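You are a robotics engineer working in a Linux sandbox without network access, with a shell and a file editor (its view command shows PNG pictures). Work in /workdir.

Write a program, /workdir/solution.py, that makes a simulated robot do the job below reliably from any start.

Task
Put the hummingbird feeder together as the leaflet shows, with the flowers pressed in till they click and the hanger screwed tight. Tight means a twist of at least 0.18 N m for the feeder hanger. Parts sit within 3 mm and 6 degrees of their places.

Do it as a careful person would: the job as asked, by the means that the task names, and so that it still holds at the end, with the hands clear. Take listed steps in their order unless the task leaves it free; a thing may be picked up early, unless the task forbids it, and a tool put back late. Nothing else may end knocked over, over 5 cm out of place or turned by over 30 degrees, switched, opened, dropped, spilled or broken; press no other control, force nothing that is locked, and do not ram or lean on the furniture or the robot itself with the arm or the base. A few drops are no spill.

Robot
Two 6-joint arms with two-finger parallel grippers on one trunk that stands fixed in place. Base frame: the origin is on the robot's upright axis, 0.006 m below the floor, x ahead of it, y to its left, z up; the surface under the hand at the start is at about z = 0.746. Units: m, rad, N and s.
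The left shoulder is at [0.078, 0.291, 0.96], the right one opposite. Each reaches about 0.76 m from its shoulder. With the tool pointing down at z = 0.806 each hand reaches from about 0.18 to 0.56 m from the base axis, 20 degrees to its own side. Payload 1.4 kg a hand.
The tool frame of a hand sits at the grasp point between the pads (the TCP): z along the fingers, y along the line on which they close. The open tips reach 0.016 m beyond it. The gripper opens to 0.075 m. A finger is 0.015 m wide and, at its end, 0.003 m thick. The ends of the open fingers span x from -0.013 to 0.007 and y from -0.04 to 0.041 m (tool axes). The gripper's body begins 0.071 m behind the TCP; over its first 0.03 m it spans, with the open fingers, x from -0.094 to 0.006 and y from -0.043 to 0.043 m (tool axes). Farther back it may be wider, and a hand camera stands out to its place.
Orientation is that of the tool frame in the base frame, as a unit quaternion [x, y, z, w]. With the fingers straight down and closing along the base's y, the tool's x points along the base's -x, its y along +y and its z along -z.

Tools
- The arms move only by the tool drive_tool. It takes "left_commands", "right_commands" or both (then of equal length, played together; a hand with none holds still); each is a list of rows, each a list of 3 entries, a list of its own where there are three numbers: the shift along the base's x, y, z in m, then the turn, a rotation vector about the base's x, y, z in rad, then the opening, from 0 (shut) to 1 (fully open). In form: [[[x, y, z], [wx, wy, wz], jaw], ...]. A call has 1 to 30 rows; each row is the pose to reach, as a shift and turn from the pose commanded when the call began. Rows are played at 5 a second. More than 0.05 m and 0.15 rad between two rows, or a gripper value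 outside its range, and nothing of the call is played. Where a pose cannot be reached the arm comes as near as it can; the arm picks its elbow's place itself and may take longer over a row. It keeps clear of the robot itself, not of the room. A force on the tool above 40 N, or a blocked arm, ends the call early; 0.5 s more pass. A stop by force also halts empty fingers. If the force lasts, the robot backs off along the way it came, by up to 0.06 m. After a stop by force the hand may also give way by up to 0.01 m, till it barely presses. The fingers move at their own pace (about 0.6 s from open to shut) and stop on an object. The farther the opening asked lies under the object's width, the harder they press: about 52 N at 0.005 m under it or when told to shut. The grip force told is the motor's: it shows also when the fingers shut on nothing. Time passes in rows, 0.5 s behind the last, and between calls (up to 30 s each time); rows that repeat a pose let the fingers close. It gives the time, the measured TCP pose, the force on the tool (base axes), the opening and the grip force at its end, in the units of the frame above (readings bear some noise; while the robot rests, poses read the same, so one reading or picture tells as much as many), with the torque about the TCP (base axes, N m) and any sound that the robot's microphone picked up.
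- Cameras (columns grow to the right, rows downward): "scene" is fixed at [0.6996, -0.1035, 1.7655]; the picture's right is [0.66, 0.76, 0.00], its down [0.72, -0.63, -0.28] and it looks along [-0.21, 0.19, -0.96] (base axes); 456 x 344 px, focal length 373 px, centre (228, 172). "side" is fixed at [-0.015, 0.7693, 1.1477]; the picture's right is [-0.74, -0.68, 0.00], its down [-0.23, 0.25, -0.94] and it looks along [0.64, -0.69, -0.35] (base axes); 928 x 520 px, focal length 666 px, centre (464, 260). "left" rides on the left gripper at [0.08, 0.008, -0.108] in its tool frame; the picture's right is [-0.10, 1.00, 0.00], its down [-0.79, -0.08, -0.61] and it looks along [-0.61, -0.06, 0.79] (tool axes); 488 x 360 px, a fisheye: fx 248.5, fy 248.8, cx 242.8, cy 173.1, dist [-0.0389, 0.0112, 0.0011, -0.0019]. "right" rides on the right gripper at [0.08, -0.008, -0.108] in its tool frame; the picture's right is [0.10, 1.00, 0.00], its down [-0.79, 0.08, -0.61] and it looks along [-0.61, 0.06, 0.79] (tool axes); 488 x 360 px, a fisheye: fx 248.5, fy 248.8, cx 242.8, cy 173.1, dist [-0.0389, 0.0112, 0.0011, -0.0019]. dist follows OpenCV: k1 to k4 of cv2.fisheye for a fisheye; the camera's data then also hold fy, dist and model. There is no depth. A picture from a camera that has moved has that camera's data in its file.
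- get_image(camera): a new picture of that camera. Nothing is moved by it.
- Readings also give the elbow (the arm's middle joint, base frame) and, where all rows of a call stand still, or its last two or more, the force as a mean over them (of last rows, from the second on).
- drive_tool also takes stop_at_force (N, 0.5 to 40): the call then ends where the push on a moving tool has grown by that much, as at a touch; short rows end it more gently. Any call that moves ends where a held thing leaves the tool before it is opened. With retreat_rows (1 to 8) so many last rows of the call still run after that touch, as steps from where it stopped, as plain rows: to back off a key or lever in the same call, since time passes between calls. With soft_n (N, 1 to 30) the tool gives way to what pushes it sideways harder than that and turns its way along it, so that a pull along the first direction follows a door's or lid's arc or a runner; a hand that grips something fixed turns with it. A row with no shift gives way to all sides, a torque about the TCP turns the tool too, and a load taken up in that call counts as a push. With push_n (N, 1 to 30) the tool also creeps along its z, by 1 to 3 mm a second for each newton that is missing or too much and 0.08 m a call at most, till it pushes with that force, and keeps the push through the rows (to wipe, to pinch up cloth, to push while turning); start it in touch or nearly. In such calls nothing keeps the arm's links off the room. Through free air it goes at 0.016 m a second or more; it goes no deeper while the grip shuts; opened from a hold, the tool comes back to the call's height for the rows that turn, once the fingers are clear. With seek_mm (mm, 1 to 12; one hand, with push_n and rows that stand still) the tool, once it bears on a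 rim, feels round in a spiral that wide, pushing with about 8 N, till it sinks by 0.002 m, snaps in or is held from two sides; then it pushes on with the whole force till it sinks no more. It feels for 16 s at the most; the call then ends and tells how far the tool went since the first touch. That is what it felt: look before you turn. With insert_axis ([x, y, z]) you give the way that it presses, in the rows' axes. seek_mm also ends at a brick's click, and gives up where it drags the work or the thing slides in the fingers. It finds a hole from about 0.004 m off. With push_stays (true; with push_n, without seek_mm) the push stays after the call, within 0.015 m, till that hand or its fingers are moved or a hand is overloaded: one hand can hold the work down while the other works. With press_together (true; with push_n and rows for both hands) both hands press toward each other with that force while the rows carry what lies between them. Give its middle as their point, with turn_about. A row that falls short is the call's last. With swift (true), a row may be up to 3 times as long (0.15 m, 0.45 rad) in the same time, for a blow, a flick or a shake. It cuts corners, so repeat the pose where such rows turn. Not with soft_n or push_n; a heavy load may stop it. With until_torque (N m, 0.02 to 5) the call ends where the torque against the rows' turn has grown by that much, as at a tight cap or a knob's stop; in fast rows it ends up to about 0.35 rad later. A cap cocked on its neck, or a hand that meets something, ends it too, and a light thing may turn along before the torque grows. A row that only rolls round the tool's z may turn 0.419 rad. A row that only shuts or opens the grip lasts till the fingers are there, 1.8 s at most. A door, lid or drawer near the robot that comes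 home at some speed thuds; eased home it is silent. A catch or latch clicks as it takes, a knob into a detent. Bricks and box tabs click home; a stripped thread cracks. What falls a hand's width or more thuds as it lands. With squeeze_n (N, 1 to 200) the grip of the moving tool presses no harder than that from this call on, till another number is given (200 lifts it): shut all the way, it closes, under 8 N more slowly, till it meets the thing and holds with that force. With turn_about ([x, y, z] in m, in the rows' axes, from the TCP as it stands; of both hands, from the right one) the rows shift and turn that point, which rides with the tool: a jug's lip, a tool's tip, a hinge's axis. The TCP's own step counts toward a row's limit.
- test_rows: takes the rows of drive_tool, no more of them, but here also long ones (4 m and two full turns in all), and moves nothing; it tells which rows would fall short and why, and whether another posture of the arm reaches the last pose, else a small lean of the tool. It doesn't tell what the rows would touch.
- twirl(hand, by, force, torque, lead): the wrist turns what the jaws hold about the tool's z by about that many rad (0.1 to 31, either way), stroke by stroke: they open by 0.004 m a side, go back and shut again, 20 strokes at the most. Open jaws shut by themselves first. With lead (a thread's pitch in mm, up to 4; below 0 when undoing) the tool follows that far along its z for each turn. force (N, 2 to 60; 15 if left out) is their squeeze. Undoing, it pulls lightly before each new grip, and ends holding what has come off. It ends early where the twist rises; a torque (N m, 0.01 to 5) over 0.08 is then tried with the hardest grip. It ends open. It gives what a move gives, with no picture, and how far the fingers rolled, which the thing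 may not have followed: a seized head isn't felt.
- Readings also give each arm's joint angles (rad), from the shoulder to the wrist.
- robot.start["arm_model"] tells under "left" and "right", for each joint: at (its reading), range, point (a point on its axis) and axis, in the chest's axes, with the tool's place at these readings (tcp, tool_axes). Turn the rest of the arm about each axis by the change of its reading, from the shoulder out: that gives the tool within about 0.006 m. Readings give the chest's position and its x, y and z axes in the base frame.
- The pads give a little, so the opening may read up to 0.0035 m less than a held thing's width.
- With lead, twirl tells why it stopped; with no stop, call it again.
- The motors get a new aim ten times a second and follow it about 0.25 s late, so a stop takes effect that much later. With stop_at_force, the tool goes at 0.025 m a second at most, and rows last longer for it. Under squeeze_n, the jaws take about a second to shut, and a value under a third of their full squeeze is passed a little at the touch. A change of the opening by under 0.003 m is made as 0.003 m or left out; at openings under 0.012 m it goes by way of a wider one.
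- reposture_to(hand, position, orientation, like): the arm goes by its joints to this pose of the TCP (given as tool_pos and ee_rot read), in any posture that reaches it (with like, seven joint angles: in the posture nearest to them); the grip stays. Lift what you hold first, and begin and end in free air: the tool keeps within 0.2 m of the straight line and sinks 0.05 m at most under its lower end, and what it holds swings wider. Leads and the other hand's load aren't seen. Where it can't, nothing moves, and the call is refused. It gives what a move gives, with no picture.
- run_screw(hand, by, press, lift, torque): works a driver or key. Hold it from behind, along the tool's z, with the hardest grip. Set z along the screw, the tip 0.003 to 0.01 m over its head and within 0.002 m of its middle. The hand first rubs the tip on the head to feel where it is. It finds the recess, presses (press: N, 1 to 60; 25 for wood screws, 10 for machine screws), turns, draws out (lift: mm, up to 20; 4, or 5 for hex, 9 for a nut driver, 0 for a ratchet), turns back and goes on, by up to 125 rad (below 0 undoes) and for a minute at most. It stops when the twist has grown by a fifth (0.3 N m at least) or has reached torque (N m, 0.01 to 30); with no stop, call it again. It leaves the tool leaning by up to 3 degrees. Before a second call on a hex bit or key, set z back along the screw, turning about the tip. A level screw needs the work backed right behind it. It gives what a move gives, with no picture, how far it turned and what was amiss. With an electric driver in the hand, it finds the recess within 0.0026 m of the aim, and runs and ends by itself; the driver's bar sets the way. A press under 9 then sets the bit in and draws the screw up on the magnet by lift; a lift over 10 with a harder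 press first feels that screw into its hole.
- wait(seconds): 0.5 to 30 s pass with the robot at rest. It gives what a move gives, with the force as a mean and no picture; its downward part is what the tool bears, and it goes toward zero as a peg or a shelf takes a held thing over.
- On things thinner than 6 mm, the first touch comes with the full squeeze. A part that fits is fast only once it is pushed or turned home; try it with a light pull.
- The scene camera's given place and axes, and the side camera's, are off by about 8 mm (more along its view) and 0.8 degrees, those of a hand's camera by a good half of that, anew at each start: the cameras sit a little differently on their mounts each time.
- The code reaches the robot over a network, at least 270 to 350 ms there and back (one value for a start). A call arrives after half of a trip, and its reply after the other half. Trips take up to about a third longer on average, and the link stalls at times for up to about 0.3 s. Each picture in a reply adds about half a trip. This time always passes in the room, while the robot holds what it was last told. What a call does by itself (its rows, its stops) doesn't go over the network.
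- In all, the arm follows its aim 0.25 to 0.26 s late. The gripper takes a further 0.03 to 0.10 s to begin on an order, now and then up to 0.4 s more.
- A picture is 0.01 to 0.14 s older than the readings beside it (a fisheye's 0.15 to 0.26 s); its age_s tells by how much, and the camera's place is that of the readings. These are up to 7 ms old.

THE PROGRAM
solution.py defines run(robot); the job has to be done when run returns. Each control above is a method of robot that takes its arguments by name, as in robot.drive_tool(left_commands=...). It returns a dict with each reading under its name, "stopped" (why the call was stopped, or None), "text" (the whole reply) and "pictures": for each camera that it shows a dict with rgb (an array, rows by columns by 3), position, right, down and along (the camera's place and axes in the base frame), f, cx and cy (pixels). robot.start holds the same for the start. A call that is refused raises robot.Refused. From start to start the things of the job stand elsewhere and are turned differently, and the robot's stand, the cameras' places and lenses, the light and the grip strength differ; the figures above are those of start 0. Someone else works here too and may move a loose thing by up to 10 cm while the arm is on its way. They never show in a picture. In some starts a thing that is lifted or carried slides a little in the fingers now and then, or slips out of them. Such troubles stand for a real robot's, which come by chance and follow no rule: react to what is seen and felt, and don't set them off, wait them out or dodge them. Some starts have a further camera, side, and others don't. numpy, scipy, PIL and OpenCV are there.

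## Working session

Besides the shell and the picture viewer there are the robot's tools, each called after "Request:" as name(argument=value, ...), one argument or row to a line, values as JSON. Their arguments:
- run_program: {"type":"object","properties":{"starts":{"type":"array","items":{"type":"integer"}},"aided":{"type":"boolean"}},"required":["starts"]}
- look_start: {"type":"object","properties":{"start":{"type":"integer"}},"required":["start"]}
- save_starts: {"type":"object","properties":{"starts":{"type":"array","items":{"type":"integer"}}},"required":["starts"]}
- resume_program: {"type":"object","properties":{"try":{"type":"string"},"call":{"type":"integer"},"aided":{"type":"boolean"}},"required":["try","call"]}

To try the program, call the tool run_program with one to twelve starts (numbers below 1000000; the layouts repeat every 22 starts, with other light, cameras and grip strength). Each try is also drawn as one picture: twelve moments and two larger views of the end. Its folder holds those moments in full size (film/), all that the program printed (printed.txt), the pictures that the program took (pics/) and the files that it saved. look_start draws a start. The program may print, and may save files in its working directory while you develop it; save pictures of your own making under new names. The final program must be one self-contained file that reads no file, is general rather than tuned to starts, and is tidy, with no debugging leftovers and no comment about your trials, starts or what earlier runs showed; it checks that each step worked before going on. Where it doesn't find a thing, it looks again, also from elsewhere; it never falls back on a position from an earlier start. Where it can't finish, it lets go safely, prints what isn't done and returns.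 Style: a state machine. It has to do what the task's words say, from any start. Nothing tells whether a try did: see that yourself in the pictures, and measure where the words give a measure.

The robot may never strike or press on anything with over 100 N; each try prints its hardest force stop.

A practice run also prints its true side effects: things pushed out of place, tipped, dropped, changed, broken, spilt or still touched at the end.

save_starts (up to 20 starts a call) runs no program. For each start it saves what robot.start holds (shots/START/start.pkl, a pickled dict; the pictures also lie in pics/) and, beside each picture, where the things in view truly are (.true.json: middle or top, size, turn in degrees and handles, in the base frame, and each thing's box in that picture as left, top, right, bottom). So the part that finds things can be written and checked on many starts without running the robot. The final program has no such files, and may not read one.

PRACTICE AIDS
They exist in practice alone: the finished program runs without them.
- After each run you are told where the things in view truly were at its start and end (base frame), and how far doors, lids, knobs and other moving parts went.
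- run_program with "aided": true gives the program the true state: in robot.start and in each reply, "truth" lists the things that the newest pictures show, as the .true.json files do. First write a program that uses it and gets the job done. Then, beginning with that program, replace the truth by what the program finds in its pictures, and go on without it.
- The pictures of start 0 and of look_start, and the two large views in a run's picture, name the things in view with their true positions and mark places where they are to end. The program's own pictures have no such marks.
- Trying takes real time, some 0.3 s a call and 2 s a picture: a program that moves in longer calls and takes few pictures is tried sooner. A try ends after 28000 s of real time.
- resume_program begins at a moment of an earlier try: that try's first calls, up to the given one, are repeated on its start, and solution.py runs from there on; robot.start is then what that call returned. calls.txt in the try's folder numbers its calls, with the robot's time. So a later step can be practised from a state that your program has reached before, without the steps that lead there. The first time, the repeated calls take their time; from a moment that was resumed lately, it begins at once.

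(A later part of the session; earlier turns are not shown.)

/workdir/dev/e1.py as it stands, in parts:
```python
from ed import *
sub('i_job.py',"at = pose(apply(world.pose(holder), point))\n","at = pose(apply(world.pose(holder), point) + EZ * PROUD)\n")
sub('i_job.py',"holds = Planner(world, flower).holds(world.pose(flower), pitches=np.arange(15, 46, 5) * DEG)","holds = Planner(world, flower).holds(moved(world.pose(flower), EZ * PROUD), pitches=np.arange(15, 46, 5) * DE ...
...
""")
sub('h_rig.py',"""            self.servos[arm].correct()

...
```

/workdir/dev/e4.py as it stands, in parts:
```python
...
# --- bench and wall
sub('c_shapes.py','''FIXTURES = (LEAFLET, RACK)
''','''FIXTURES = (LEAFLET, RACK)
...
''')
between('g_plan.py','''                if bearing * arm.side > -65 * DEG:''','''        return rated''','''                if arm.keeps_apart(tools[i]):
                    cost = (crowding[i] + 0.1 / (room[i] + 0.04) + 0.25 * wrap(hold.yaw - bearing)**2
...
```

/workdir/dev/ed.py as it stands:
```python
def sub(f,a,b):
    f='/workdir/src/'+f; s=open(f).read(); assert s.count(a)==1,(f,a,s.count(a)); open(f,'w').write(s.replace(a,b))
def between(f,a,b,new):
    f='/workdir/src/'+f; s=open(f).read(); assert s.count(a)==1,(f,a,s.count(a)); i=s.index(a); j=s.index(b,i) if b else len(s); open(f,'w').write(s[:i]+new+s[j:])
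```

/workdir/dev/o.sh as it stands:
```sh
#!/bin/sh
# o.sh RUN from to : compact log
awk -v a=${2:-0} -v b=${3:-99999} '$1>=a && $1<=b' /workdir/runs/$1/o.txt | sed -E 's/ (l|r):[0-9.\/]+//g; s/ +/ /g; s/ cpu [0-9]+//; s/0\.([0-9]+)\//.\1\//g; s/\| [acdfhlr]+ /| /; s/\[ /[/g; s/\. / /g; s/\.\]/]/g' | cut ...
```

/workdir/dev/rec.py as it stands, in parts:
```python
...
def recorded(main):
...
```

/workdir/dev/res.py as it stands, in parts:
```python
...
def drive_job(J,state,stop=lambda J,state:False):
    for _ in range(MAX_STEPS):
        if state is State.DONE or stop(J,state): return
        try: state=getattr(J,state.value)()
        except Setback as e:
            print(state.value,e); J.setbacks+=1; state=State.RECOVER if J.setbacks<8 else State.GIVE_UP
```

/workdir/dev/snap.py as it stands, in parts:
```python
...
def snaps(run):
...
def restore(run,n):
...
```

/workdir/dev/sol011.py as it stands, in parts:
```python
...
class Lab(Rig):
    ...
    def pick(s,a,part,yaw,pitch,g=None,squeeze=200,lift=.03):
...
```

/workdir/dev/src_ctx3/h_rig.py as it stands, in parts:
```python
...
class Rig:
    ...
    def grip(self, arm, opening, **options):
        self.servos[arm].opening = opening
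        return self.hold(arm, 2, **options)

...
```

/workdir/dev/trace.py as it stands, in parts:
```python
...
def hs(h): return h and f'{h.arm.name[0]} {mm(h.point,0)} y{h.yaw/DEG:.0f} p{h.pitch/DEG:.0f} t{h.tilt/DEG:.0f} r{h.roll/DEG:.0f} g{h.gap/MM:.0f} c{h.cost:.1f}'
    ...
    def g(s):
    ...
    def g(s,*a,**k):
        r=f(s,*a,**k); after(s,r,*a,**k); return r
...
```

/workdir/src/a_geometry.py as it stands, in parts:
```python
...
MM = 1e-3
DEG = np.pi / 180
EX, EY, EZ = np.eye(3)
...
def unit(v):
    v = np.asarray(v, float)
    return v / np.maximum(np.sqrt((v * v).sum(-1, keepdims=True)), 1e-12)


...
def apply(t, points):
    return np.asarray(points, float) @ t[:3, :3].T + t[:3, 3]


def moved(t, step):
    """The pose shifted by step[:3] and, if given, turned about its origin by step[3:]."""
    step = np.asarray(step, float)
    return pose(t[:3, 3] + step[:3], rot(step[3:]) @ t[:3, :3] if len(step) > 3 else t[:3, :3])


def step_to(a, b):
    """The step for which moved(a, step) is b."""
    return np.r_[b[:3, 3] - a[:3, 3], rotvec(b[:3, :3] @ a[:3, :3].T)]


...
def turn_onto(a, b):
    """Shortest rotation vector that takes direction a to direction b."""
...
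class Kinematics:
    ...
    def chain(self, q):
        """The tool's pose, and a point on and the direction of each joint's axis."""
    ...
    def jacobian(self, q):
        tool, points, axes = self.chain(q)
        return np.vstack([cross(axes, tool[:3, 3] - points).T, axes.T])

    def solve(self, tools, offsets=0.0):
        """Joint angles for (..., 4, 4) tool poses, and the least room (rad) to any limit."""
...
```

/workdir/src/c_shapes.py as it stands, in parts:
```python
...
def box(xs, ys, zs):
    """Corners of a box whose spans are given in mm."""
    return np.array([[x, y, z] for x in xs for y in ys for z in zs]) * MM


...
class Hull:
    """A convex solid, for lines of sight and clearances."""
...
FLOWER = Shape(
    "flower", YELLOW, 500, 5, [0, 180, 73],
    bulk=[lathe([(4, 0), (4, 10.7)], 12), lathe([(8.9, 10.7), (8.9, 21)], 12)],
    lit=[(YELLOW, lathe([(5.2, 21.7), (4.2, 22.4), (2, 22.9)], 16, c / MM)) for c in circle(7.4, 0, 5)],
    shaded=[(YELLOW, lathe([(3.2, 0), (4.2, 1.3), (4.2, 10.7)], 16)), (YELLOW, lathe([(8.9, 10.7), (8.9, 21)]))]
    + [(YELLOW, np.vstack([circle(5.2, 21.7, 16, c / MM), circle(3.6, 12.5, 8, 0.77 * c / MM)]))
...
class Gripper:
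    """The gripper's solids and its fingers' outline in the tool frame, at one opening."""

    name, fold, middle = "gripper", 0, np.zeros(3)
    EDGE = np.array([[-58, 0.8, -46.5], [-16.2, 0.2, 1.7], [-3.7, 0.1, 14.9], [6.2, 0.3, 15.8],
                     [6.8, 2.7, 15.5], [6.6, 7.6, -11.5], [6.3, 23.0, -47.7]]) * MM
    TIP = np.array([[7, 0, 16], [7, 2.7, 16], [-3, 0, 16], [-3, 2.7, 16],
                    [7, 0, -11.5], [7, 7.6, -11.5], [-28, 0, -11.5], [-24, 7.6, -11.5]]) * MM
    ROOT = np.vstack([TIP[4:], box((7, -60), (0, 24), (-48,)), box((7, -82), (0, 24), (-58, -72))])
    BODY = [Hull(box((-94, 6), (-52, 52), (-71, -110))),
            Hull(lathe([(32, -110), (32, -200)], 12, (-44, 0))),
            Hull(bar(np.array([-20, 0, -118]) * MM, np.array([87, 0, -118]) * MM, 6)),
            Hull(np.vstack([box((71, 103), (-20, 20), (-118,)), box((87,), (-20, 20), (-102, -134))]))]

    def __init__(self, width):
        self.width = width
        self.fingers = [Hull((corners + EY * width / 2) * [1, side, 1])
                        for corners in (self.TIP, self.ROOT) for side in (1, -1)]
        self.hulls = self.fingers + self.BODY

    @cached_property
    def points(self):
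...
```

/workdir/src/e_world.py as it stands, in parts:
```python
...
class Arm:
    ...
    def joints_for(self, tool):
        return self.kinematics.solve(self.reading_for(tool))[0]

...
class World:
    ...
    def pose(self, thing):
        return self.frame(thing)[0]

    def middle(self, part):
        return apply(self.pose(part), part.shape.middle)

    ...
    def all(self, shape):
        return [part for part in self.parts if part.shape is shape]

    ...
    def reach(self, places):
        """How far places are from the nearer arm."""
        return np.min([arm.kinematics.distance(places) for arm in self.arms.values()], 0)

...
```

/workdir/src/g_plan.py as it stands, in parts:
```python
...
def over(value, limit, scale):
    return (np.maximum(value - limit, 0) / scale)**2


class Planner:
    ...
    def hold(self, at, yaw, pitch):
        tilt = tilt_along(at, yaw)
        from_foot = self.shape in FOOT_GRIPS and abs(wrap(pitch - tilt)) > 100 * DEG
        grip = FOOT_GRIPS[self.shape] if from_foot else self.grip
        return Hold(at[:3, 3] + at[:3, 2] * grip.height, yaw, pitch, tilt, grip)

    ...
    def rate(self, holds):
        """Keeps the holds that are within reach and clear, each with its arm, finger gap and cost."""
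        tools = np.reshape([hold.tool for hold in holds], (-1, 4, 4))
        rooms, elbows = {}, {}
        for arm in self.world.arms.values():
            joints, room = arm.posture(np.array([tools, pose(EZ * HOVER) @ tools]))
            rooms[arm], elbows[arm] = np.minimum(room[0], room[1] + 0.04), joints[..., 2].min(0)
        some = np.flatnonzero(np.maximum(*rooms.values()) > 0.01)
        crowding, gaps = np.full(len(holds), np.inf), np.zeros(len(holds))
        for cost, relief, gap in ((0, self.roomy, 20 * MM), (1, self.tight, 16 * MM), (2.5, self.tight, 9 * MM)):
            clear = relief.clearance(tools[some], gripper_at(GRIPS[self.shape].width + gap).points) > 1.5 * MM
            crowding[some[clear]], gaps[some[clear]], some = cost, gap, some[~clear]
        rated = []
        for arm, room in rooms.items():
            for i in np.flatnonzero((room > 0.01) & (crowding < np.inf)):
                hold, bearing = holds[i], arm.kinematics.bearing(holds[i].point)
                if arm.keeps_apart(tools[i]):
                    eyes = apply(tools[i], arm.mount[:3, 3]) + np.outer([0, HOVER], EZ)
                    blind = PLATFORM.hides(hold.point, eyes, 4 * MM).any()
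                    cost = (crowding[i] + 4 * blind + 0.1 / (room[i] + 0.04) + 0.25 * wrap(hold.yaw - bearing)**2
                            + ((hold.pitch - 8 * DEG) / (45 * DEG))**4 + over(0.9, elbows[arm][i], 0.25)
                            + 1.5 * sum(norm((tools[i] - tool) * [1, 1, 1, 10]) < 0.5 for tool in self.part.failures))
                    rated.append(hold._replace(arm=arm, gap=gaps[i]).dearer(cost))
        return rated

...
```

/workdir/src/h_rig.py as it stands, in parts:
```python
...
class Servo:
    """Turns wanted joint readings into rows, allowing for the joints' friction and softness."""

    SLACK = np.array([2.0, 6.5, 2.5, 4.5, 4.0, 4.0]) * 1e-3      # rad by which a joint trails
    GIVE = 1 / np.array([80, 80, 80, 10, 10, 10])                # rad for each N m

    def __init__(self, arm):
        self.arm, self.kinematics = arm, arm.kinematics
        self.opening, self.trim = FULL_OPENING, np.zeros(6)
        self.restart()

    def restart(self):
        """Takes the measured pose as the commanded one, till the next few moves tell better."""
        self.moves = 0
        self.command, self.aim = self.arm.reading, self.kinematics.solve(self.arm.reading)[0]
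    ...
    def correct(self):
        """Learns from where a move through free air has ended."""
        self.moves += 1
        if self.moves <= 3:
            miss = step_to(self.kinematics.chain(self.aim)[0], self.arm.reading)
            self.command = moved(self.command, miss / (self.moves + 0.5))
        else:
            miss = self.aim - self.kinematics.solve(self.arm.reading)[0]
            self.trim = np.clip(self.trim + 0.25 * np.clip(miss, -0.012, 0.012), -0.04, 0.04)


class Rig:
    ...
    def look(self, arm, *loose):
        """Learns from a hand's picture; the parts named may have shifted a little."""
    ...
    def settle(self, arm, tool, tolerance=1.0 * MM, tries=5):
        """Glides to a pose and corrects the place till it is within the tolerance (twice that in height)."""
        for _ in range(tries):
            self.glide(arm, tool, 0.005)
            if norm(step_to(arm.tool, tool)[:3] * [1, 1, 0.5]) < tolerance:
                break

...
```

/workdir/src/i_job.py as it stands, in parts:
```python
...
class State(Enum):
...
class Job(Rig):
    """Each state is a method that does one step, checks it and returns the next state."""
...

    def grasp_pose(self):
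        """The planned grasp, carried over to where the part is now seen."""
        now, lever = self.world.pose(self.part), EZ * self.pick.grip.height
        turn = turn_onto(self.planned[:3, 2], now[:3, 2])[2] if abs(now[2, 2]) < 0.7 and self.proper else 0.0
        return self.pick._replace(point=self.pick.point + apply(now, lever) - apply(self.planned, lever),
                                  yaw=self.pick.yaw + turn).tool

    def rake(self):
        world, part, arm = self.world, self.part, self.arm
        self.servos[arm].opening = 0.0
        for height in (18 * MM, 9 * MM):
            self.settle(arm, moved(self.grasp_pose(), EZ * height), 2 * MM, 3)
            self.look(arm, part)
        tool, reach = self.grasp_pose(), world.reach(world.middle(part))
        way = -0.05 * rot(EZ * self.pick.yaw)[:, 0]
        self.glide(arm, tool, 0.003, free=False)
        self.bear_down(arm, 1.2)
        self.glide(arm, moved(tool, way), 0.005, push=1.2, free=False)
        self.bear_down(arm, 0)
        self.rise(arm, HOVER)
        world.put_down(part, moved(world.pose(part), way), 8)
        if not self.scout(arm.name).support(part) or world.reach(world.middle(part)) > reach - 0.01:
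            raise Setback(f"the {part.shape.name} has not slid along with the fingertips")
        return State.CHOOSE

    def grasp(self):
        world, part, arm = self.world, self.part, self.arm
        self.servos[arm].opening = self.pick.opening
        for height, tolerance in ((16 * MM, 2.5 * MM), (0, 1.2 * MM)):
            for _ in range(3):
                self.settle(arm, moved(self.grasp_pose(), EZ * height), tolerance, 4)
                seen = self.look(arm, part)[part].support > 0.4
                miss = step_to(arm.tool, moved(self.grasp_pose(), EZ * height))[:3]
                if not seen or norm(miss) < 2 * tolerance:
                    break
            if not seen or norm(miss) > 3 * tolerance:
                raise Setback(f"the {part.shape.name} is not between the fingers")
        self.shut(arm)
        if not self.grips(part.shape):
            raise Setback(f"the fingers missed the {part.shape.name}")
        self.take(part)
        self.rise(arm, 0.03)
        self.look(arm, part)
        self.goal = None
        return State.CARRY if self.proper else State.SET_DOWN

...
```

View /workdir/dev/a.png

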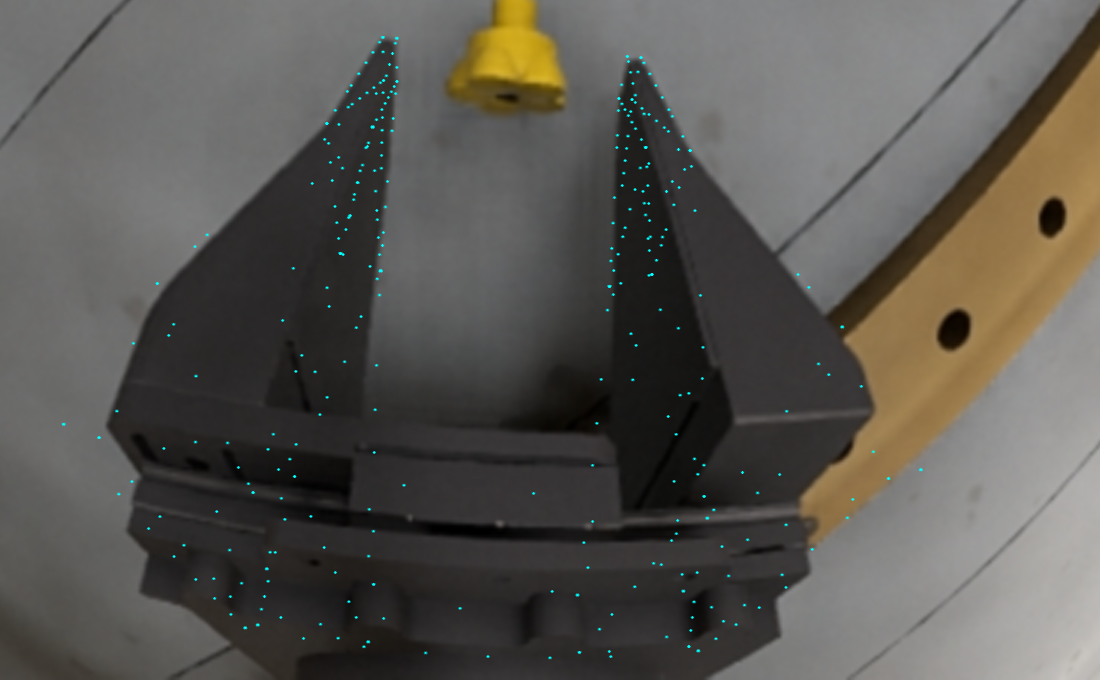

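```bash
cd /workdir/dev; grep -n "\.fingers\|\.hulls\[" ../src/*.py | cut -c1-150; cat > e2.py <<'E'
from ed import *
sub('c_shapes.py',"ROOT = np.vstack([TIP[4:], box((7, -60), (0, 24), (-48,)), box((7, -82), (0, 24), (-58, -72))])","ROOT = np.vstack([TIP[4:], box((7, -68), (0, 24), (-48, -52))])")
sub('c_shapes.py',"""        self.fingers = [Hull((corners + EY * width / 2) * [1, side, 1])
                        for corners in (self.TIP, self.ROOT) for side in (1, -1)]
        self.hulls = self.fingers + self.BODY
""","""        fingers = [Hull((corners + EY * width / 2) * [1, side, 1])
                   for corners in (self.TIP, self.ROOT) for side in (1, -1)]
        span = width / 2 / MM + 24
        self.hulls = fingers + [Hull(box((7, -94), (-span, span), (-52, -72)))] + self.BODY
""")
sub('h_rig.py',"""            miss = self.aim - self.kinematics.solve(self.arm.reading)[0]
            self.trim = np.clip(self.trim + 0.25 * np.clip(miss, -0.012, 0.012), -0.04, 0.04)
""","""            rows = self.WEIGHTS[:, None] * self.kinematics.jacobian(self.aim)
            turns = np.linalg.pinv(rows, 0.04) @ (self.WEIGHTS * miss)       # none along a stretched arm
            self.trim = np.clip(self.trim - turns * min(0.25, 0.004 / np.abs(turns).max()), -0.04, 0.04)
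""")
sub('h_rig.py',"""        if self.moves <= 3:
            miss = step_to(self.kinematics.chain(self.aim)[0], self.arm.reading)
""","""        miss = step_to(self.kinematics.chain(self.aim)[0], self.arm.reading)
        if self.moves <= 3:
""")
sub('h_rig.py',"# rad for each N m\n","# rad for each N m\n    WEIGHTS = np.repeat([1, 0.2], 3)                             # of a miss in place and of one in angle\n")
E
python3 e2.py; cat > t21.py <<'E'
from snap import *
np.set_printoptions(precision=3,suppress=True)
J,P=restore('023_start24',250); K=J.world.arms['right'].kinematics; S,L=snaps('023_start24')
Q=np.array([r['right_joint angles'] for n,k,r in L if n=='drive_tool' and 'right_commands' in k])[:,K.USED]
R=[]
for q in Q:
    s=np.linalg.svd(Servo.WEIGHTS[:,None]*K.jacobian(q))[1]; R.append(s[-1]/s[0])
R=np.array(R)
for lo in np.arange(.2,2.6,.15):
    k=(Q[:,2]>=lo)&(Q[:,2]<lo+.15)
    if k.any(): print(f'{lo:.2f}',k.sum(),R[k].min().round(3),R[k].max().round(3))
E
python3 t21.py; cat t1.py; sed -n 174,186p ../src/c_shapes.py
```

```text
../src/c_shapes.py:232:        self.fingers = [Hull((corners + EY * width / 2) * [1, side, 1])
../src/c_shapes.py:234:        self.hulls = self.fingers + self.BODY
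../src/c_shapes.py:240:        return np.vstack([hull.skin((4 if i < 2 else 14) * MM) for i, hull in enumerate(self.hulls[:-1])]
../src/e_world.py:367:                solids.append((into, gripper.hulls[:-2] if own else gripper.hulls, (1 if own else 2) * MM))
../src/f_scout.py:51:            at, top = self.world.pose(part), part.shape.hulls[0]
0.20 25 0.004 0.009
0.35 71 0.009 0.015
0.50 1 0.023 0.023
0.65 41 0.032 0.046
0.95 1 0.066 0.066
1.10 15 0.062 0.081
1.25 12 0.081 0.095
1.40 29 0.081 0.121
1.55 32 0.104 0.176
1.70 91 0.106 0.139
1.85 29 0.111 0.222
2.00 22 0.114 0.171
2.15 21 0.104 0.159
2.30 15 0.127 0.145
"""plan feasibility over layouts (truth + detected fixtures)"""
from lib import *
import sys,time
exec(open('trace.py').read().split('def tr')[0])
class R: pass
def setup(s):
    r=R(); r.start=st=load(s); J=Job(r); W=J.world; T=[t for t in truth(s) if t['name'] in KIND]
    d=[t for t in T if t['name']=='feeder dish'][0]; W.table=d['centre'][2]-DISH.middle[2]; W.covariance[W.table_index,W.table_index]=1e-7
    for t in T: W.put_down(W.add(KIND[t['name']]),true_pose(t),.5)
    p=Picture('scene',st['pictures']['scene']); W.aim(p); S=Scout(W,p); S.discover([LEAFLET]); S.discover([RACK])
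    
    for c in HANDS:
        if not W.one(RACK): p=Picture(c,st["pictures"][c]); W.aim(p); Scout(W,p).discover([RACK])
    return J
if __name__=='__main__':
  for s in eval(sys.argv[1]):
    J=setup(s); W=J.world; print('==',s,'rack' if W.one(RACK) else 'NO RACK')
    for shape in SEATS:
      for p in sorted(W.all(shape),key=lambda p:W.reach(W.middle(p))+.1*tilt_of(W.pose(p))):
        J.dish_place=J.better_dish_place()
        if J.dish_place is not None:
            J.part=J.dish; P=J.planner(); h=P.best_pick(); print('  dish',hs(h),'->',J.dish_place); W.put_down(J.dish,DISH.resting(J.dish_place,W.table,0),1)
        J.part=p; t0=time.time(); P=J.planner(); h=P.best_pick(); o=f'  {shape.name} r={W.reach(W.middle(p)):.3f} {hs(h)}'+(f' total {P.cost_from(h):.1f}' if h else '')
        if h is None or h.cost>5: o+=' HAUL '+str(hs(P.best_haul()))
        if h is None or P.cost_from(h)>(15 if shape is HANGER else 6.5): print(o,f'{time.time()-t0:.1f}s',flush=True)
        W.put_in(p,W.seats(shape)[0],1); p.done=True
FLOWER = Shape(
    "flower", YELLOW, 500, 5, [0, 180, 73],
    bulk=[lathe([(4, 0), (4, 10.7)], 12), lathe([(8.9, 10.7), (8.9, 21)], 12)],
    lit=[(YELLOW, lathe([(5.2, 21.7), (4.2, 22.4), (2, 22.9)], 16, c / MM)) for c in circle(7.4, 0, 5)],
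    shaded=[(YELLOW, lathe([(3.2, 0), (4.2, 1.3), (4.2, 10.7)], 16)), (YELLOW, lathe([(8.9, 10.7), (8.9, 21)]))]
    + [(YELLOW, np.vstack([circle(5.2, 21.7, 16, c / MM), circle(3.6, 12.5, 8, 0.77 * c / MM)]))
       for c in circle(7.4, 0, 5)],
    holes=[(YELLOW, circle(2.2, 22, 10), 1)], brim=lathe([(12, 21), (12, 23)]))
GUARD = Shape(
    "ant guard", GREEN, 1700, 0, [0, 180, 90],
    bulk=[lathe([(24, 0), (24, 16), (12, 16)], 32)],
    lit=[(GREEN, lathe([(23.9, 0.3), (23.9, 15.7)], 40))],
    holes=[(BRIGHT, circle(21, 16, 40), 1), (DARK, circle(9.7, 16), 1), (BRIGHT, circle(5.7, 16), 1),
```

```bash
cd /workdir/dev; cat > e3.py <<'E'
from ed import *
sub('h_rig.py',"np.linalg.pinv(rows, 0.04) @ (self.WEIGHTS * miss)       #","np.linalg.pinv(rows, 0.025) @ (self.WEIGHTS * miss)      #")
between('i_job.py',"    def grasp_pose(self):","    def rake(self):",'''    def grasp_pose(self, back=0.0):
        """The planned grasp, carried over to where the part is now seen, and drawn up in the fingers' plane."""
        now, lever = self.world.pose(self.part), EZ * self.pick.grip.height
        turn = turn_onto(self.planned[:3, 2], now[:3, 2])[2] if abs(now[2, 2]) < 0.7 and self.proper else 0.0
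        tool = self.pick._replace(point=self.pick.point + apply(now, lever) - apply(self.planned, lever),
                                  yaw=self.pick.yaw + turn).tool
        return moved(tool, back * unit(EZ - tool[2, 1] * tool[:3, 1]))

''')
sub('i_job.py',"""        for height, tolerance in ((16 * MM, 2.5 * MM), (0, 1.2 * MM)):
            for _ in range(3):
                self.settle(arm, moved(self.grasp_pose(), EZ * height), tolerance, 4)
                seen = self.look(arm, part)[part].support > 0.4
                miss = step_to(arm.tool, moved(self.grasp_pose(), EZ * height))[:3]
""","""        stops = ((40, 3), (24, 1.5), (12, 1.5), (0, 1.5)) if self.pick.roll else ((16, 2.5), (0, 1.2))
        for back, tolerance in np.multiply(stops, MM):
            for _ in range(3):
                self.settle(arm, self.grasp_pose(back), tolerance, 4)
                seen = self.look(arm, part)[part].support > 0.4
                miss = step_to(arm.tool, self.grasp_pose(back))[:3]
""")
sub('g_plan.py',"+ ((hold.pitch - 8 * DEG) / (45 * DEG))**4 + over(0.9, elbows[arm][i], 0.25)\n","+ ((hold.pitch - 8 * DEG) / (45 * DEG))**4\n                            + over(0.9, elbows[arm][i], 0.25) + over(0.62, elbows[arm][i], 0.08)\n")
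E
python3 e3.py; cat > x_far.py <<'E'
def run(robot):
    J=Job(robot); W=J.world
    def far(): return [p for p in W.all(FLOWER) if W.reach(W.middle(p))>0.66]
    def choose():
        if not far(): print('all near',len(W.all(FLOWER))); return State.DONE
        J.part=min(far(),key=lambda p:W.reach(W.middle(p))); return State.APPROACH
    J.choose=choose; g=J.grasp
    def grasp(): print(f'r={W.reach(W.middle(J.part)):.3f}',hs(J.pick),f'J3 {J.arm.joints_for(J.grasp_pose())[2]:.2f}'); return g()
    J.grasp=grasp; J.carry=lambda:State.SET_DOWN
    drive_job(J,State.SURVEY)
run=recorded(run)
E
./mk.sh trace.py res.py x_far.py; (python3 t1.py "range(0,11)" > t1a.txt 2>&1 &); python3 t1.py "range(11,22)" > t1b.txt 2>&1; sleep 20; cat t1a.txt t1b.txt | grep -v "dish" | cut -c1-150 | paste -sd' ' | sed 's/== /\n/g'
```

```text
0 rack   flower r=0.406 r [377 -46 757] y120 p-30 t-180 r0 g16 c2.2 total 14.1 2.8s   ant guard r=0.692 l [691 15 758] y-30 p50 t0 r0 g20 c8.3 total 13.4 HAUL l [691 15 758] y-24 p54 t0 r0 g20 c2.6 3.8s 
1 rack   hanger r=0.396 None HAUL r [424 -85 747] y11 p20 t0 r0 g20 c0.1 0.3s 
2 rack   flower r=0.704 r [744 -135 762] y15 p55 t-0 r0 g20 c2.8 total 8.3 2.8s   flower r=0.724 None HAUL r [746 -68 759] y27 p58 t0 r-44 g9 c9.3 0.6s 
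3 rack 
4 rack   flower r=0.698 r [726 -92 762] y15 p55 t-0 r0 g20 c2.0 total 7.5 3.1s 
5 rack 
6 rack   flower r=0.483 l [502 104 745] y75 p-30 t180 r0 g20 c1.4 total 13.4 3.3s 
7 rack 
8 rack 
9 rack   flower r=0.466 r [524 -253 742] y-90 p-35 t-180 r0 g20 c1.7 total 13.0 2.9s 
10 rack 
11 rack 
12 rack 
13 rack   flower r=0.486 r [541 -231 748] y-90 p-35 t-180 r0 g20 c1.8 total 12.3 3.2s 
14 rack 
15 rack   flower r=0.491 r [545 -220 742] y-90 p-30 t180 r0 g20 c1.4 total 12.4 2.9s   ant guard r=0.681 r [688 -37 744] y30 p50 t0 r0 g20 c1.5 total 6.6 3.6s 
16 rack 
17 rack 
18 rack   flower r=0.477 r [536 -264 742] y-90 p-30 t180 r0 g20 c1.4 total 12.6 3.3s 
19 rack 
20 rack   flower r=0.721 None HAUL l [725 20 759] y-31 p58 t0 r44 g9 c8.9 0.6s 
21 rack
```

Request:
run_program(
  starts=[20,42,64,86,108,130,2,24,46,68,90,112],
  aided=true,
)

```text
start 20: the program ran to its end; ended at 137 s after 61 calls; force stops 0; side effects: none; picture: runs/024_start20/film.png
truly, at the start (base frame, m): feeder dish middle [0.417, 0.178, 0.78], turned 2.0 degrees; feeder cover middle [0.656, 0.352, 0.755], turned -119.0 degrees; ant guard middle [0.567, 0.186, 0.748], turned -101.0 degrees; feeder flower middle [0.588, 0.048, 0.751], turned 155.0 degrees; feeder flower middle [0.424, -0.055, 0.751], turned 122.0 degrees; feeder flower middle [0.375, 0.03, 0.751], turned -137.0 degrees; feeder flower middle [0.725, 0.02, 0.751], turned 61.0 degrees; feeder flower middle [0.492, -0.039, 0.751], turned -17.0 degrees; feeder hanger middle [0.425, -0.18, 0.749], turned -120.0 degrees
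truly, at the end (base frame, m): feeder dish middle [0.417, 0.178, 0.78], turned 2.0 degrees; feeder cover middle [0.656, 0.352, 0.755], turned -119.0 degrees; ant guard middle [0.567, 0.186, 0.748], turned -101.0 degrees; feeder flower middle [0.588, 0.048, 0.751], turned 155.0 degrees; feeder flower middle [0.424, -0.055, 0.751], turned 122.0 degrees; feeder flower middle [0.375, 0.03, 0.751], turned -137.0 degrees; feeder flower middle [0.471, 0.4, 0.751], turned -104.0 degrees; feeder flower middle [0.401, -0.001, 0.749], turned -12.0 degrees; feeder hanger middle [0.425, -0.18, 0.749], turned -120.0 degrees; leaflet middle [0.895, 0.349, 0.873], turned -78.0 degrees
r=0.724 l [727 20 757] y-31 p58 t0 r44 g9 c10.5 J3 0.59
all near 5

start 42: the program ran to its end; ended at 114 s after 54 calls; force stops 0; side effects: none; picture: runs/024_start42/film.png
truly, at the start (base frame, m): feeder dish middle [0.417, 0.178, 0.78], turned 2.0 degrees; feeder cover middle [0.656, 0.352, 0.755], turned -119.0 degrees; ant guard middle [0.567, 0.186, 0.748], turned -101.0 degrees; feeder flower middle [0.588, 0.048, 0.751], turned 155.0 degrees; feeder flower middle [0.424, -0.055, 0.751], turned 122.0 degrees; feeder flower middle [0.375, 0.03, 0.751], turned -137.0 degrees; feeder flower middle [0.725, 0.02, 0.751], turned 61.0 degrees; feeder flower middle [0.492, -0.039, 0.751], turned -17.0 degrees; feeder hanger middle [0.425, -0.18, 0.749], turned -120.0 degrees
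truly, at the end (base frame, m): feeder dish middle [0.417, 0.178, 0.78], turned 2.0 degrees; feeder cover middle [0.656, 0.352, 0.755], turned -119.0 degrees; ant guard middle [0.567, 0.186, 0.748], turned -101.0 degrees; feeder flower middle [0.588, 0.048, 0.751], turned 155.0 degrees; feeder flower middle [0.424, -0.055, 0.751], turned 122.0 degrees; feeder flower middle [0.375, 0.03, 0.751], turned -137.0 degrees; feeder flower middle [0.485, 0.352, 0.751], turned 98.0 degrees; feeder flower middle [0.492, -0.039, 0.751], turned -17.0 degrees; feeder hanger middle [0.425, -0.18, 0.749], turned -120.0 degrees; leaflet middle [0.895, 0.349, 0.872], turned -78.0 degrees
r=0.728 l [731 18 765] y-31 p58 t0 r44 g9 c10.1 J3 0.59
all near 5

start 64: the program ran to its end; ended at 177 s after 69 calls; force stops 0; side effects: none; picture: runs/024_start64/film.png
truly, at the start (base frame, m): feeder dish middle [0.421, -0.169, 0.787], turned -43.0 degrees; feeder cover middle [0.713, -0.215, 0.762], turned -164.0 degrees; ant guard middle [0.533, -0.269, 0.755], turned -146.0 degrees; feeder flower middle [0.45, -0.382, 0.758], turned 110.0 degrees; feeder flower middle [0.261, -0.339, 0.758], turned 77.0 degrees; feeder flower middle [0.287, -0.244, 0.758], turned 178.0 degrees; feeder flower middle [0.527, -0.499, 0.758], turned 16.0 degrees; feeder flower middle [0.32, -0.376, 0.758], turned -62.0 degrees; feeder hanger middle [0.173, -0.428, 0.756], turned -165.0 degrees
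truly, at the end (base frame, m): feeder dish middle [0.421, -0.169, 0.787], turned -43.0 degrees; feeder cover middle [0.713, -0.215, 0.762], turned -164.0 degrees; ant guard middle [0.533, -0.269, 0.755], turned -146.0 degrees; feeder flower middle [0.45, -0.382, 0.758], turned 110.0 degrees; feeder flower middle [0.261, -0.339, 0.758], turned 77.0 degrees; feeder flower middle [0.287, -0.244, 0.758], turned 178.0 degrees; feeder flower middle [0.527, -0.499, 0.758], turned 16.0 degrees; feeder flower middle [0.288, -0.397, 0.756], turned -58.0 degrees; feeder hanger middle [0.173, -0.428, 0.756], turned -165.0 degrees
all near 5

start 86: the program ran to its end; ended at 127 s after 55 calls; force stops 0; side effects: none; picture: runs/024_start86/film.png
truly, at the start (base frame, m): feeder dish middle [0.417, 0.178, 0.777], turned 2.0 degrees; feeder cover middle [0.656, 0.352, 0.752], turned -119.0 degrees; ant guard middle [0.567, 0.186, 0.745], turned -101.0 degrees; feeder flower middle [0.588, 0.048, 0.748], turned 155.0 degrees; feeder flower middle [0.424, -0.055, 0.748], turned 122.0 degrees; feeder flower middle [0.375, 0.03, 0.748], turned -137.0 degrees; feeder flower middle [0.725, 0.02, 0.748], turned 61.0 degrees; feeder flower middle [0.492, -0.039, 0.748], turned -17.0 degrees; feeder hanger middle [0.425, -0.18, 0.746], turned -120.0 degrees
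truly, at the end (base frame, m): feeder dish middle [0.417, 0.178, 0.777], turned 2.0 degrees; feeder cover middle [0.656, 0.352, 0.752], turned -119.0 degrees; ant guard middle [0.567, 0.186, 0.745], turned -101.0 degrees; feeder flower middle [0.588, 0.048, 0.748], turned 155.0 degrees; feeder flower middle [0.424, -0.055, 0.748], turned 122.0 degrees; feeder flower middle [0.375, 0.03, 0.748], turned -137.0 degrees; feeder flower middle [0.483, 0.388, 0.748], turned -112.0 degrees; feeder flower middle [0.492, -0.039, 0.748], turned -17.0 degrees; feeder hanger middle [0.425, -0.18, 0.746], turned -120.0 degrees; leaflet middle [0.895, 0.349, 0.869], turned -78.0 degrees
r=0.721 l [724 20 755] y-31 p58 t0 r44 g9 c9.5 J3 0.61
all near 5

start 108: the program ran to its end; ended at 202 s after 76 calls; force stops 0; side effects: none; picture: runs/024_start108/film.png
truly, at the start (base frame, m): feeder dish middle [0.421, -0.169, 0.785], turned -43.0 degrees; feeder cover middle [0.713, -0.215, 0.76], turned -164.0 degrees; ant guard middle [0.533, -0.269, 0.753], turned -146.0 degrees; feeder flower middle [0.45, -0.382, 0.756], turned 110.0 degrees; feeder flower middle [0.261, -0.338, 0.756], turned 77.0 degrees; feeder flower middle [0.287, -0.244, 0.756], turned 178.0 degrees; feeder flower middle [0.527, -0.499, 0.756], turned 16.0 degrees; feeder flower middle [0.321, -0.376, 0.756], turned -62.0 degrees; feeder hanger middle [0.173, -0.428, 0.754], turned -165.0 degrees
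truly, at the end (base frame, m): feeder dish middle [0.421, -0.169, 0.785], turned -43.0 degrees; feeder cover middle [0.713, -0.215, 0.76], turned -164.0 degrees; ant guard middle [0.533, -0.269, 0.753], turned -146.0 degrees; feeder flower middle [0.45, -0.382, 0.756], turned 110.0 degrees; feeder flower middle [0.261, -0.338, 0.756], turned 77.0 degrees; feeder flower middle [0.287, -0.244, 0.756], turned 178.0 degrees; feeder flower middle [0.527, -0.499, 0.756], turned 16.0 degrees; feeder flower middle [0.321, -0.376, 0.756], turned -62.0 degrees; feeder hanger middle [0.173, -0.428, 0.754], turned -165.0 degrees
all near 5

start 130: the program ran to its end; ended at 258 s after 120 calls; force stops 0; side effects: none; picture: runs/024_start130/film.png
truly, at the start (base frame, m): feeder dish middle [0.417, 0.178, 0.776], turned 2.0 degrees; feeder cover middle [0.656, 0.352, 0.751], turned -119.0 degrees; ant guard middle [0.567, 0.186, 0.744], turned -101.0 degrees; feeder flower middle [0.588, 0.048, 0.747], turned 155.0 degrees; feeder flower middle [0.424, -0.055, 0.747], turned 122.0 degrees; feeder flower middle [0.375, 0.03, 0.747], turned -137.0 degrees; feeder flower middle [0.725, 0.02, 0.747], turned 61.0 degrees; feeder flower middle [0.492, -0.039, 0.747], turned -17.0 degrees; feeder hanger middle [0.425, -0.18, 0.745], turned -120.0 degrees
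truly, at the end (base frame, m): feeder dish middle [0.417, 0.178, 0.776], turned 2.0 degrees; feeder cover middle [0.656, 0.352, 0.751], turned -119.0 degrees; ant guard middle [0.567, 0.186, 0.744], turned -101.0 degrees; feeder flower middle [0.588, 0.048, 0.747], turned 155.0 degrees; feeder flower middle [0.424, -0.055, 0.747], turned 122.0 degrees; feeder flower middle [0.375, 0.03, 0.747], turned -137.0 degrees; feeder flower middle [0.474, 0.347, 0.747], turned 176.0 degrees; feeder flower middle [0.492, -0.039, 0.747], turned -17.0 degrees; feeder hanger middle [0.425, -0.18, 0.745], turned -120.0 degrees; leaflet middle [0.895, 0.349, 0.869], turned -78.0 degrees
r=0.726 l [729 20 754] y-31 p58 t0 r44 g9 c9.7 J3 0.62
grasp the fingers missed the flower
rake the flower has not slid along with the fingertips
rake the flower has not slid along with the fingertips
r=0.697 l [710 51 748] y-21 p54 t0 r0 g20 c4.7 J3 0.60
all near 5

start 2: the program ran to its end; ended at 457 s after 160 calls; force stops 0; side effects: none; picture: runs/024_start2/film.png
truly, at the start (base frame, m): feeder dish middle [0.49, -0.049, 0.781], turned 84.0 degrees; feeder cover middle [0.557, 0.22, 0.756], turned -96.0 degrees; ant guard middle [0.575, -0.434, 0.748], turned 156.0 degrees; feeder flower middle [0.518, -0.185, 0.752], turned -112.0 degrees; feeder flower middle [0.433, -0.416, 0.752], turned 87.0 degrees; feeder flower middle [0.744, -0.135, 0.752], turned -86.0 degrees; feeder flower middle [0.361, -0.205, 0.752], turned -26.0 degrees; feeder flower middle [0.746, -0.068, 0.752], turned -141.0 degrees; feeder hanger middle [0.598, -0.282, 0.75], turned -10.0 degrees
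truly, at the end (base frame, m): feeder dish middle [0.49, -0.049, 0.781], turned 84.0 degrees; feeder cover middle [0.557, 0.22, 0.756], turned -96.0 degrees; ant guard middle [0.575, -0.434, 0.748], turned 156.0 degrees; feeder flower middle [0.518, -0.185, 0.752], turned -112.0 degrees; feeder flower middle [0.433, -0.416, 0.752], turned 87.0 degrees; feeder flower middle [0.384, -0.306, 0.752], turned -144.0 degrees; feeder flower middle [0.361, -0.205, 0.752], turned -26.0 degrees; feeder flower middle [0.332, 0.04, 0.752], turned -78.0 degrees; feeder hanger middle [0.598, -0.282, 0.75], turned -10.0 degrees
r=0.699 r [746 -163 754] y11 p54 t0 r0 g20 c2.4 J3 0.66
r=0.718 r [749 -95 758] y25 p58 t0 r-36 g9 c8.7 J3 0.66
all near 4

start 24: the program ran to its end; ended at 436 s after 168 calls; force stops 0; side effects: none; picture: runs/024_start24/film.png
truly, at the start (base frame, m): feeder dish middle [0.49, -0.049, 0.786], turned 84.0 degrees; feeder cover middle [0.557, 0.22, 0.761], turned -96.0 degrees; ant guard middle [0.575, -0.434, 0.753], turned 156.0 degrees; feeder flower middle [0.518, -0.185, 0.757], turned -111.0 degrees; feeder flower middle [0.434, -0.416, 0.757], turned 87.0 degrees; feeder flower middle [0.744, -0.135, 0.757], turned -86.0 degrees; feeder flower middle [0.361, -0.205, 0.757], turned -26.0 degrees; feeder flower middle [0.746, -0.068, 0.757], turned -141.0 degrees; feeder hanger middle [0.599, -0.282, 0.755], turned -10.0 degrees
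truly, at the end (base frame, m): feeder dish middle [0.49, -0.049, 0.786], turned 84.0 degrees; feeder cover middle [0.557, 0.22, 0.761], turned -96.0 degrees; ant guard middle [0.575, -0.434, 0.753], turned 156.0 degrees; feeder flower middle [0.518, -0.185, 0.757], turned -111.0 degrees; feeder flower middle [0.434, -0.416, 0.757], turned 87.0 degrees; feeder flower middle [0.391, -0.305, 0.757], turned -144.0 degrees; feeder flower middle [0.361, -0.205, 0.757], turned -26.0 degrees; feeder flower middle [0.322, 0.046, 0.757], turned -75.0 degrees; feeder hanger middle [0.599, -0.282, 0.755], turned -10.0 degrees
r=0.695 r [741 -165 762] y11 p54 t0 r0 g20 c2.0 J3 0.73
r=0.713 r [744 -97 766] y24 p56 t0 r-28 g20 c7.0 J3 0.55
all near 4

start 46: the program ran to its end; ended at 127 s after 65 calls; force stops 0; side effects: none; picture: runs/024_start46/film.png
truly, at the start (base frame, m): feeder dish middle [0.49, -0.049, 0.788], turned 84.0 degrees; feeder cover middle [0.557, 0.22, 0.763], turned -96.0 degrees; ant guard middle [0.575, -0.434, 0.755], turned 156.0 degrees; feeder flower middle [0.518, -0.185, 0.759], turned -111.0 degrees; feeder flower middle [0.434, -0.416, 0.759], turned 87.0 degrees; feeder flower middle [0.744, -0.135, 0.759], turned -86.0 degrees; feeder flower middle [0.361, -0.205, 0.759], turned -26.0 degrees; feeder flower middle [0.746, -0.068, 0.759], turned -141.0 degrees; feeder hanger middle [0.599, -0.282, 0.757], turned -10.0 degrees
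truly, at the end (base frame, m): feeder dish middle [0.49, -0.049, 0.788], turned 84.0 degrees; feeder cover middle [0.557, 0.22, 0.763], turned -96.0 degrees; ant guard middle [0.575, -0.434, 0.755], turned 156.0 degrees; feeder flower middle [0.518, -0.185, 0.759], turned -111.0 degrees; feeder flower middle [0.434, -0.416, 0.759], turned 87.0 degrees; feeder flower middle [0.744, -0.135, 0.759], turned -86.0 degrees; feeder flower middle [0.361, -0.205, 0.759], turned -26.0 degrees; feeder flower middle [0.746, -0.068, 0.759], turned -141.0 degrees; feeder hanger middle [0.599, -0.282, 0.757], turned -10.0 degrees
all near 0

start 68: the program ran to its end; ended at 622 s after 199 calls; force stops 0; side effects: none; picture: runs/024_start68/film.png
truly, at the start (base frame, m): feeder dish middle [0.49, -0.049, 0.778], turned 84.0 degrees; feeder cover middle [0.557, 0.22, 0.753], turned -96.0 degrees; ant guard middle [0.575, -0.434, 0.746], turned 156.0 degrees; feeder flower middle [0.518, -0.185, 0.749], turned -112.0 degrees; feeder flower middle [0.433, -0.416, 0.749], turned 87.0 degrees; feeder flower middle [0.744, -0.135, 0.749], turned -86.0 degrees; feeder flower middle [0.361, -0.205, 0.749], turned -26.0 degrees; feeder flower middle [0.746, -0.068, 0.749], turned -141.0 degrees; feeder hanger middle [0.598, -0.282, 0.747], turned -10.0 degrees
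truly, at the end (base frame, m): feeder dish middle [0.584, -0.049, 0.778], turned 84.0 degrees; feeder cover middle [0.557, 0.22, 0.753], turned -96.0 degrees; ant guard middle [0.575, -0.434, 0.746], turned 156.0 degrees; feeder flower middle [0.518, -0.185, 0.749], turned -112.0 degrees; feeder flower middle [0.433, -0.416, 0.749], turned 87.0 degrees; feeder flower middle [0.41, -0.095, 0.749], turned -77.0 degrees; feeder flower middle [0.361, -0.205, 0.749], turned -26.0 degrees; feeder flower middle [0.414, 0.012, 0.749], turned -127.0 degrees; feeder hanger middle [0.598, -0.282, 0.747], turned -10.0 degrees
approach the flower is not where it was
r=0.690 r [737 -161 754] y20 p54 t0 r0 g20 c2.2 J3 0.73
r=0.710 r [739 -97 758] y25 p56 t0 r-28 g20 c6.9 J3 0.61
grasp the flower is not between the fingers
r=0.704 r [734 -100 761] y25 p56 t0 r-28 g20 c5.7 J3 0.54
all near 5

start 90: the program ran to its end; ended at 158 s after 79 calls; force stops 0; side effects: none; picture: runs/024_start90/film.png
truly, at the start (base frame, m): feeder dish middle [0.49, -0.049, 0.774], turned 84.0 degrees; feeder cover middle [0.557, 0.22, 0.749], turned -96.0 degrees; ant guard middle [0.575, -0.434, 0.741], turned 156.0 degrees; feeder flower middle [0.518, -0.185, 0.745], turned -111.0 degrees; feeder flower middle [0.434, -0.416, 0.745], turned 87.0 degrees; feeder flower middle [0.744, -0.135, 0.745], turned -86.0 degrees; feeder flower middle [0.361, -0.205, 0.745], turned -26.0 degrees; feeder flower middle [0.746, -0.068, 0.745], turned -141.0 degrees; feeder hanger middle [0.599, -0.282, 0.743], turned -10.0 degrees
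truly, at the end (base frame, m): feeder dish middle [0.49, -0.049, 0.774], turned 84.0 degrees; feeder cover middle [0.557, 0.22, 0.749], turned -96.0 degrees; ant guard middle [0.575, -0.434, 0.741], turned 156.0 degrees; feeder flower middle [0.518, -0.185, 0.745], turned -111.0 degrees; feeder flower middle [0.434, -0.416, 0.745], turned 87.0 degrees; feeder flower middle [0.392, -0.297, 0.745], turned -143.0 degrees; feeder flower middle [0.361, -0.205, 0.745], turned -26.0 degrees; feeder flower middle [0.315, 0.023, 0.745], turned -75.0 degrees; feeder hanger middle [0.599, -0.282, 0.743], turned -10.0 degrees
r=0.691 r [738 -166 750] y11 p54 t0 r0 g20 c2.1 J3 0.69
r=0.710 r [740 -99 755] y24 p56 t0 r-28 g20 c7.3 J3 0.42
all near 5

start 112: the program ran to its end; ended at 492 s after 165 calls; force stops 0; side effects: none; picture: runs/024_start112/film.png
truly, at the start (base frame, m): feeder dish middle [0.49, -0.049, 0.789], turned 84.0 degrees; feeder cover middle [0.557, 0.22, 0.764], turned -96.0 degrees; ant guard middle [0.575, -0.434, 0.757], turned 156.0 degrees; feeder flower middle [0.518, -0.185, 0.76], turned -112.0 degrees; feeder flower middle [0.433, -0.416, 0.76], turned 87.0 degrees; feeder flower middle [0.744, -0.135, 0.76], turned -86.0 degrees; feeder flower middle [0.361, -0.205, 0.76], turned -26.0 degrees; feeder flower middle [0.746, -0.068, 0.76], turned -141.0 degrees; feeder hanger middle [0.598, -0.282, 0.758], turned -10.0 degrees
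truly, at the end (base frame, m): feeder dish middle [0.49, -0.049, 0.789], turned 84.0 degrees; feeder cover middle [0.557, 0.22, 0.764], turned -96.0 degrees; ant guard middle [0.575, -0.434, 0.757], turned 156.0 degrees; feeder flower middle [0.518, -0.185, 0.76], turned -112.0 degrees; feeder flower middle [0.433, -0.416, 0.76], turned 87.0 degrees; feeder flower middle [0.382, -0.326, 0.761], turned -147.0 degrees; feeder flower middle [0.361, -0.205, 0.76], turned -26.0 degrees; feeder flower middle [0.32, 0.037, 0.761], turned -75.0 degrees; feeder hanger middle [0.598, -0.282, 0.758], turned -10.0 degrees
r=0.698 r [744 -164 763] y11 p54 t0 r0 g20 c2.7 J3 0.66
r=0.716 r [747 -97 768] y24 p58 t0 r-36 g9 c8.6 J3 0.70
all near 4
```

```bash
cd /workdir/dev; ./o.sh 024_start24 0 45 | cut -c1-150; echo; ./o.sh 023_start24 0 32 | cut -c1-150; ./o.sh 024_start46 | tail -12 | cut -c1-200
```

```text
0 == SURVEY t 0
1 adopt? leaflet 0.78 [828 -150 903] 1
1 adopt? cover 0.96 [556 232 769] 0
1 adopt? dish 0.90 [488 -36 795] 1
1 scout scene l78 c96 d91 | miss rahf -
2 adopt? rack 0.89 [506 -288 759] 0
2 adopt? ant guard 0.89 [587 -421 761] 0
2 scout left d91 r89 a90 | miss hf -
4 scout scene l77 r63 d94 c96 a91 | miss hf -
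10 scout left d88 c93 r81 a92 | miss hf -
12 scout left l80 d81 r78 a82 | miss hf -
14 scout left l79 d84 c86 | miss hf -
21 adopt? dish 0.81 [491 -81 779] 3
21 adopt? ant guard 0.80 [569 -463 755] 0
21 adopt? flower 0.79 [426 -444 759] 0
21 adopt? flower 0.94 [354 -230 758] 0
21 scout right r62 d88 c14! a80 f81 f94 | miss hf -
23 adopt? cover 0.89 [561 192 762] 1
23 scout right l10! d81 c88 | miss hf -
25 adopt? hanger 0.77 [594 -311 756] 102
25 scout right r61 d83 f87 h78 | miss f -
25 == SEARCH t 49
27 scout right r52 d75 f89 a88 f86 | miss f -
27 == SEARCH t 55
29 scout right r66 d83 c84 h87 | miss f -
29 == SEARCH t 59
31 adopt? flower 0.85 [743 -164 759] 0
31 adopt? flower 0.82 [745 -97 759] 0
31 scout right l10! c87 f85 f84 | miss f -
31 == SEARCH t 62
33 scout right l12! d73 c95 f82 f78 | miss f -
33 == SEARCH t 67
35 scout right r55 d84 c97 a88 h76 f68 | miss f -
35 == SEARCH t 70
37 scout right l24! r59 d86 a84 f87 | miss f -
39 scout right r76 d83 c96 a81 f92 f81 | miss f -
41 scout right r82 f83 h79 | miss f -
41 == SEARCH t 87
41 == SEARCH t 87
43 removed flower [424 -440 748]
43 removed flower [355 -227 748]
43 removed hanger [599 -274 765]
43 removed flower [741 -164 747]
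43 adopt? cover 0.95 [559 234 763] 0
43 adopt? dish 0.94 [490 -34 787] 0
43 scout scene l78 r85 d94 c95 a0! | miss hf -
45 scout left d84 c89 | miss hf -
45 == SEARCH t 97

0 == SURVEY t 0
1 adopt? leaflet 0.78 [828 -150 903] 1
1 adopt? cover 0.96 [556 232 769] 0
1 adopt? dish 0.90 [488 -36 795] 1
1 scout scene l78 c96 d90 | miss rahf -
2 adopt? rack 0.89 [506 -288 759] 0
2 adopt? ant guard 0.89 [587 -421 761] 0
2 scout left d91 r89 a88 | miss hf -
4 scout scene l77 r63 d94 c96 a90 | miss hf -
10 scout left d87 c91 r72 a88 | miss hf -
12 scout left l77 d81 r78 a85 | miss hf -
14 scout left l79 d85 c91 | miss hf -
21 adopt? flower 0.70 [430 -416 758] 0
21 adopt? flower 0.92 [358 -204 758] 0
21 scout right l70 r77 d86 c86 a82 f69 f92 | miss hf -
23 adopt? flower 0.82 [515 -185 759] 0
23 scout right l71 d83 c87 f82 | miss hf -
25 adopt? hanger 0.79 [596 -284 757] 102
25 scout right l80 r80 d76 f74 f89 h79 | miss f -
25 == SEARCH t 47
27 adopt? flower 0.85 [743 -137 759] 0
27 adopt? flower 0.79 [744 -71 759] 0
27 scout right l74 d93 c88 f84 f81 | miss -
27 == SEARCH t 52
27 known c[556 220 764] t0 e[-1 -0 3] T0; a[572 -436 756] t0 e[-3 -2 3] T0; f[430 -417 760] t0 e[-4 -1 3] T0; f[358 -205 760] t0 e[-3 0 3] T0; f[516 -
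27 == CHOOSE t 52
28 scout scene l76 r85 d93 c95 a92 | miss -
28 == APPROACH dish t 52
30 scout right l81 D78 c88 f87 h90 f77 f66 | miss [488 -49 789] t0 e[-2 0 3] T0
30 pick dish r [488 -49 814] y30 p20 t-0 r0 g20 c0.1
30 == GRASP dish t 59
32 look l77 D73 c81 f89 h87 f76 f70 | [488 -49 788] t0 e[-2 0 2] T0
55 == SEARCH t 107
57 scout right d80 c82 | miss hf -
57 == SEARCH t 110
59 scout right l66 | miss hf -
59 == SEARCH t 114
61 scout right d87 c69 | miss hf -
61 == SEARCH t 118
63 scout right l80 | miss hf -
63 == SEARCH t 122
65 scout right | miss hf -
65 == SEARCH t 126
65 known c[555 216 763] t0 e[-2 -4 -0] T0; a[647 919 761] t20 e[72 1353 6] T0
```

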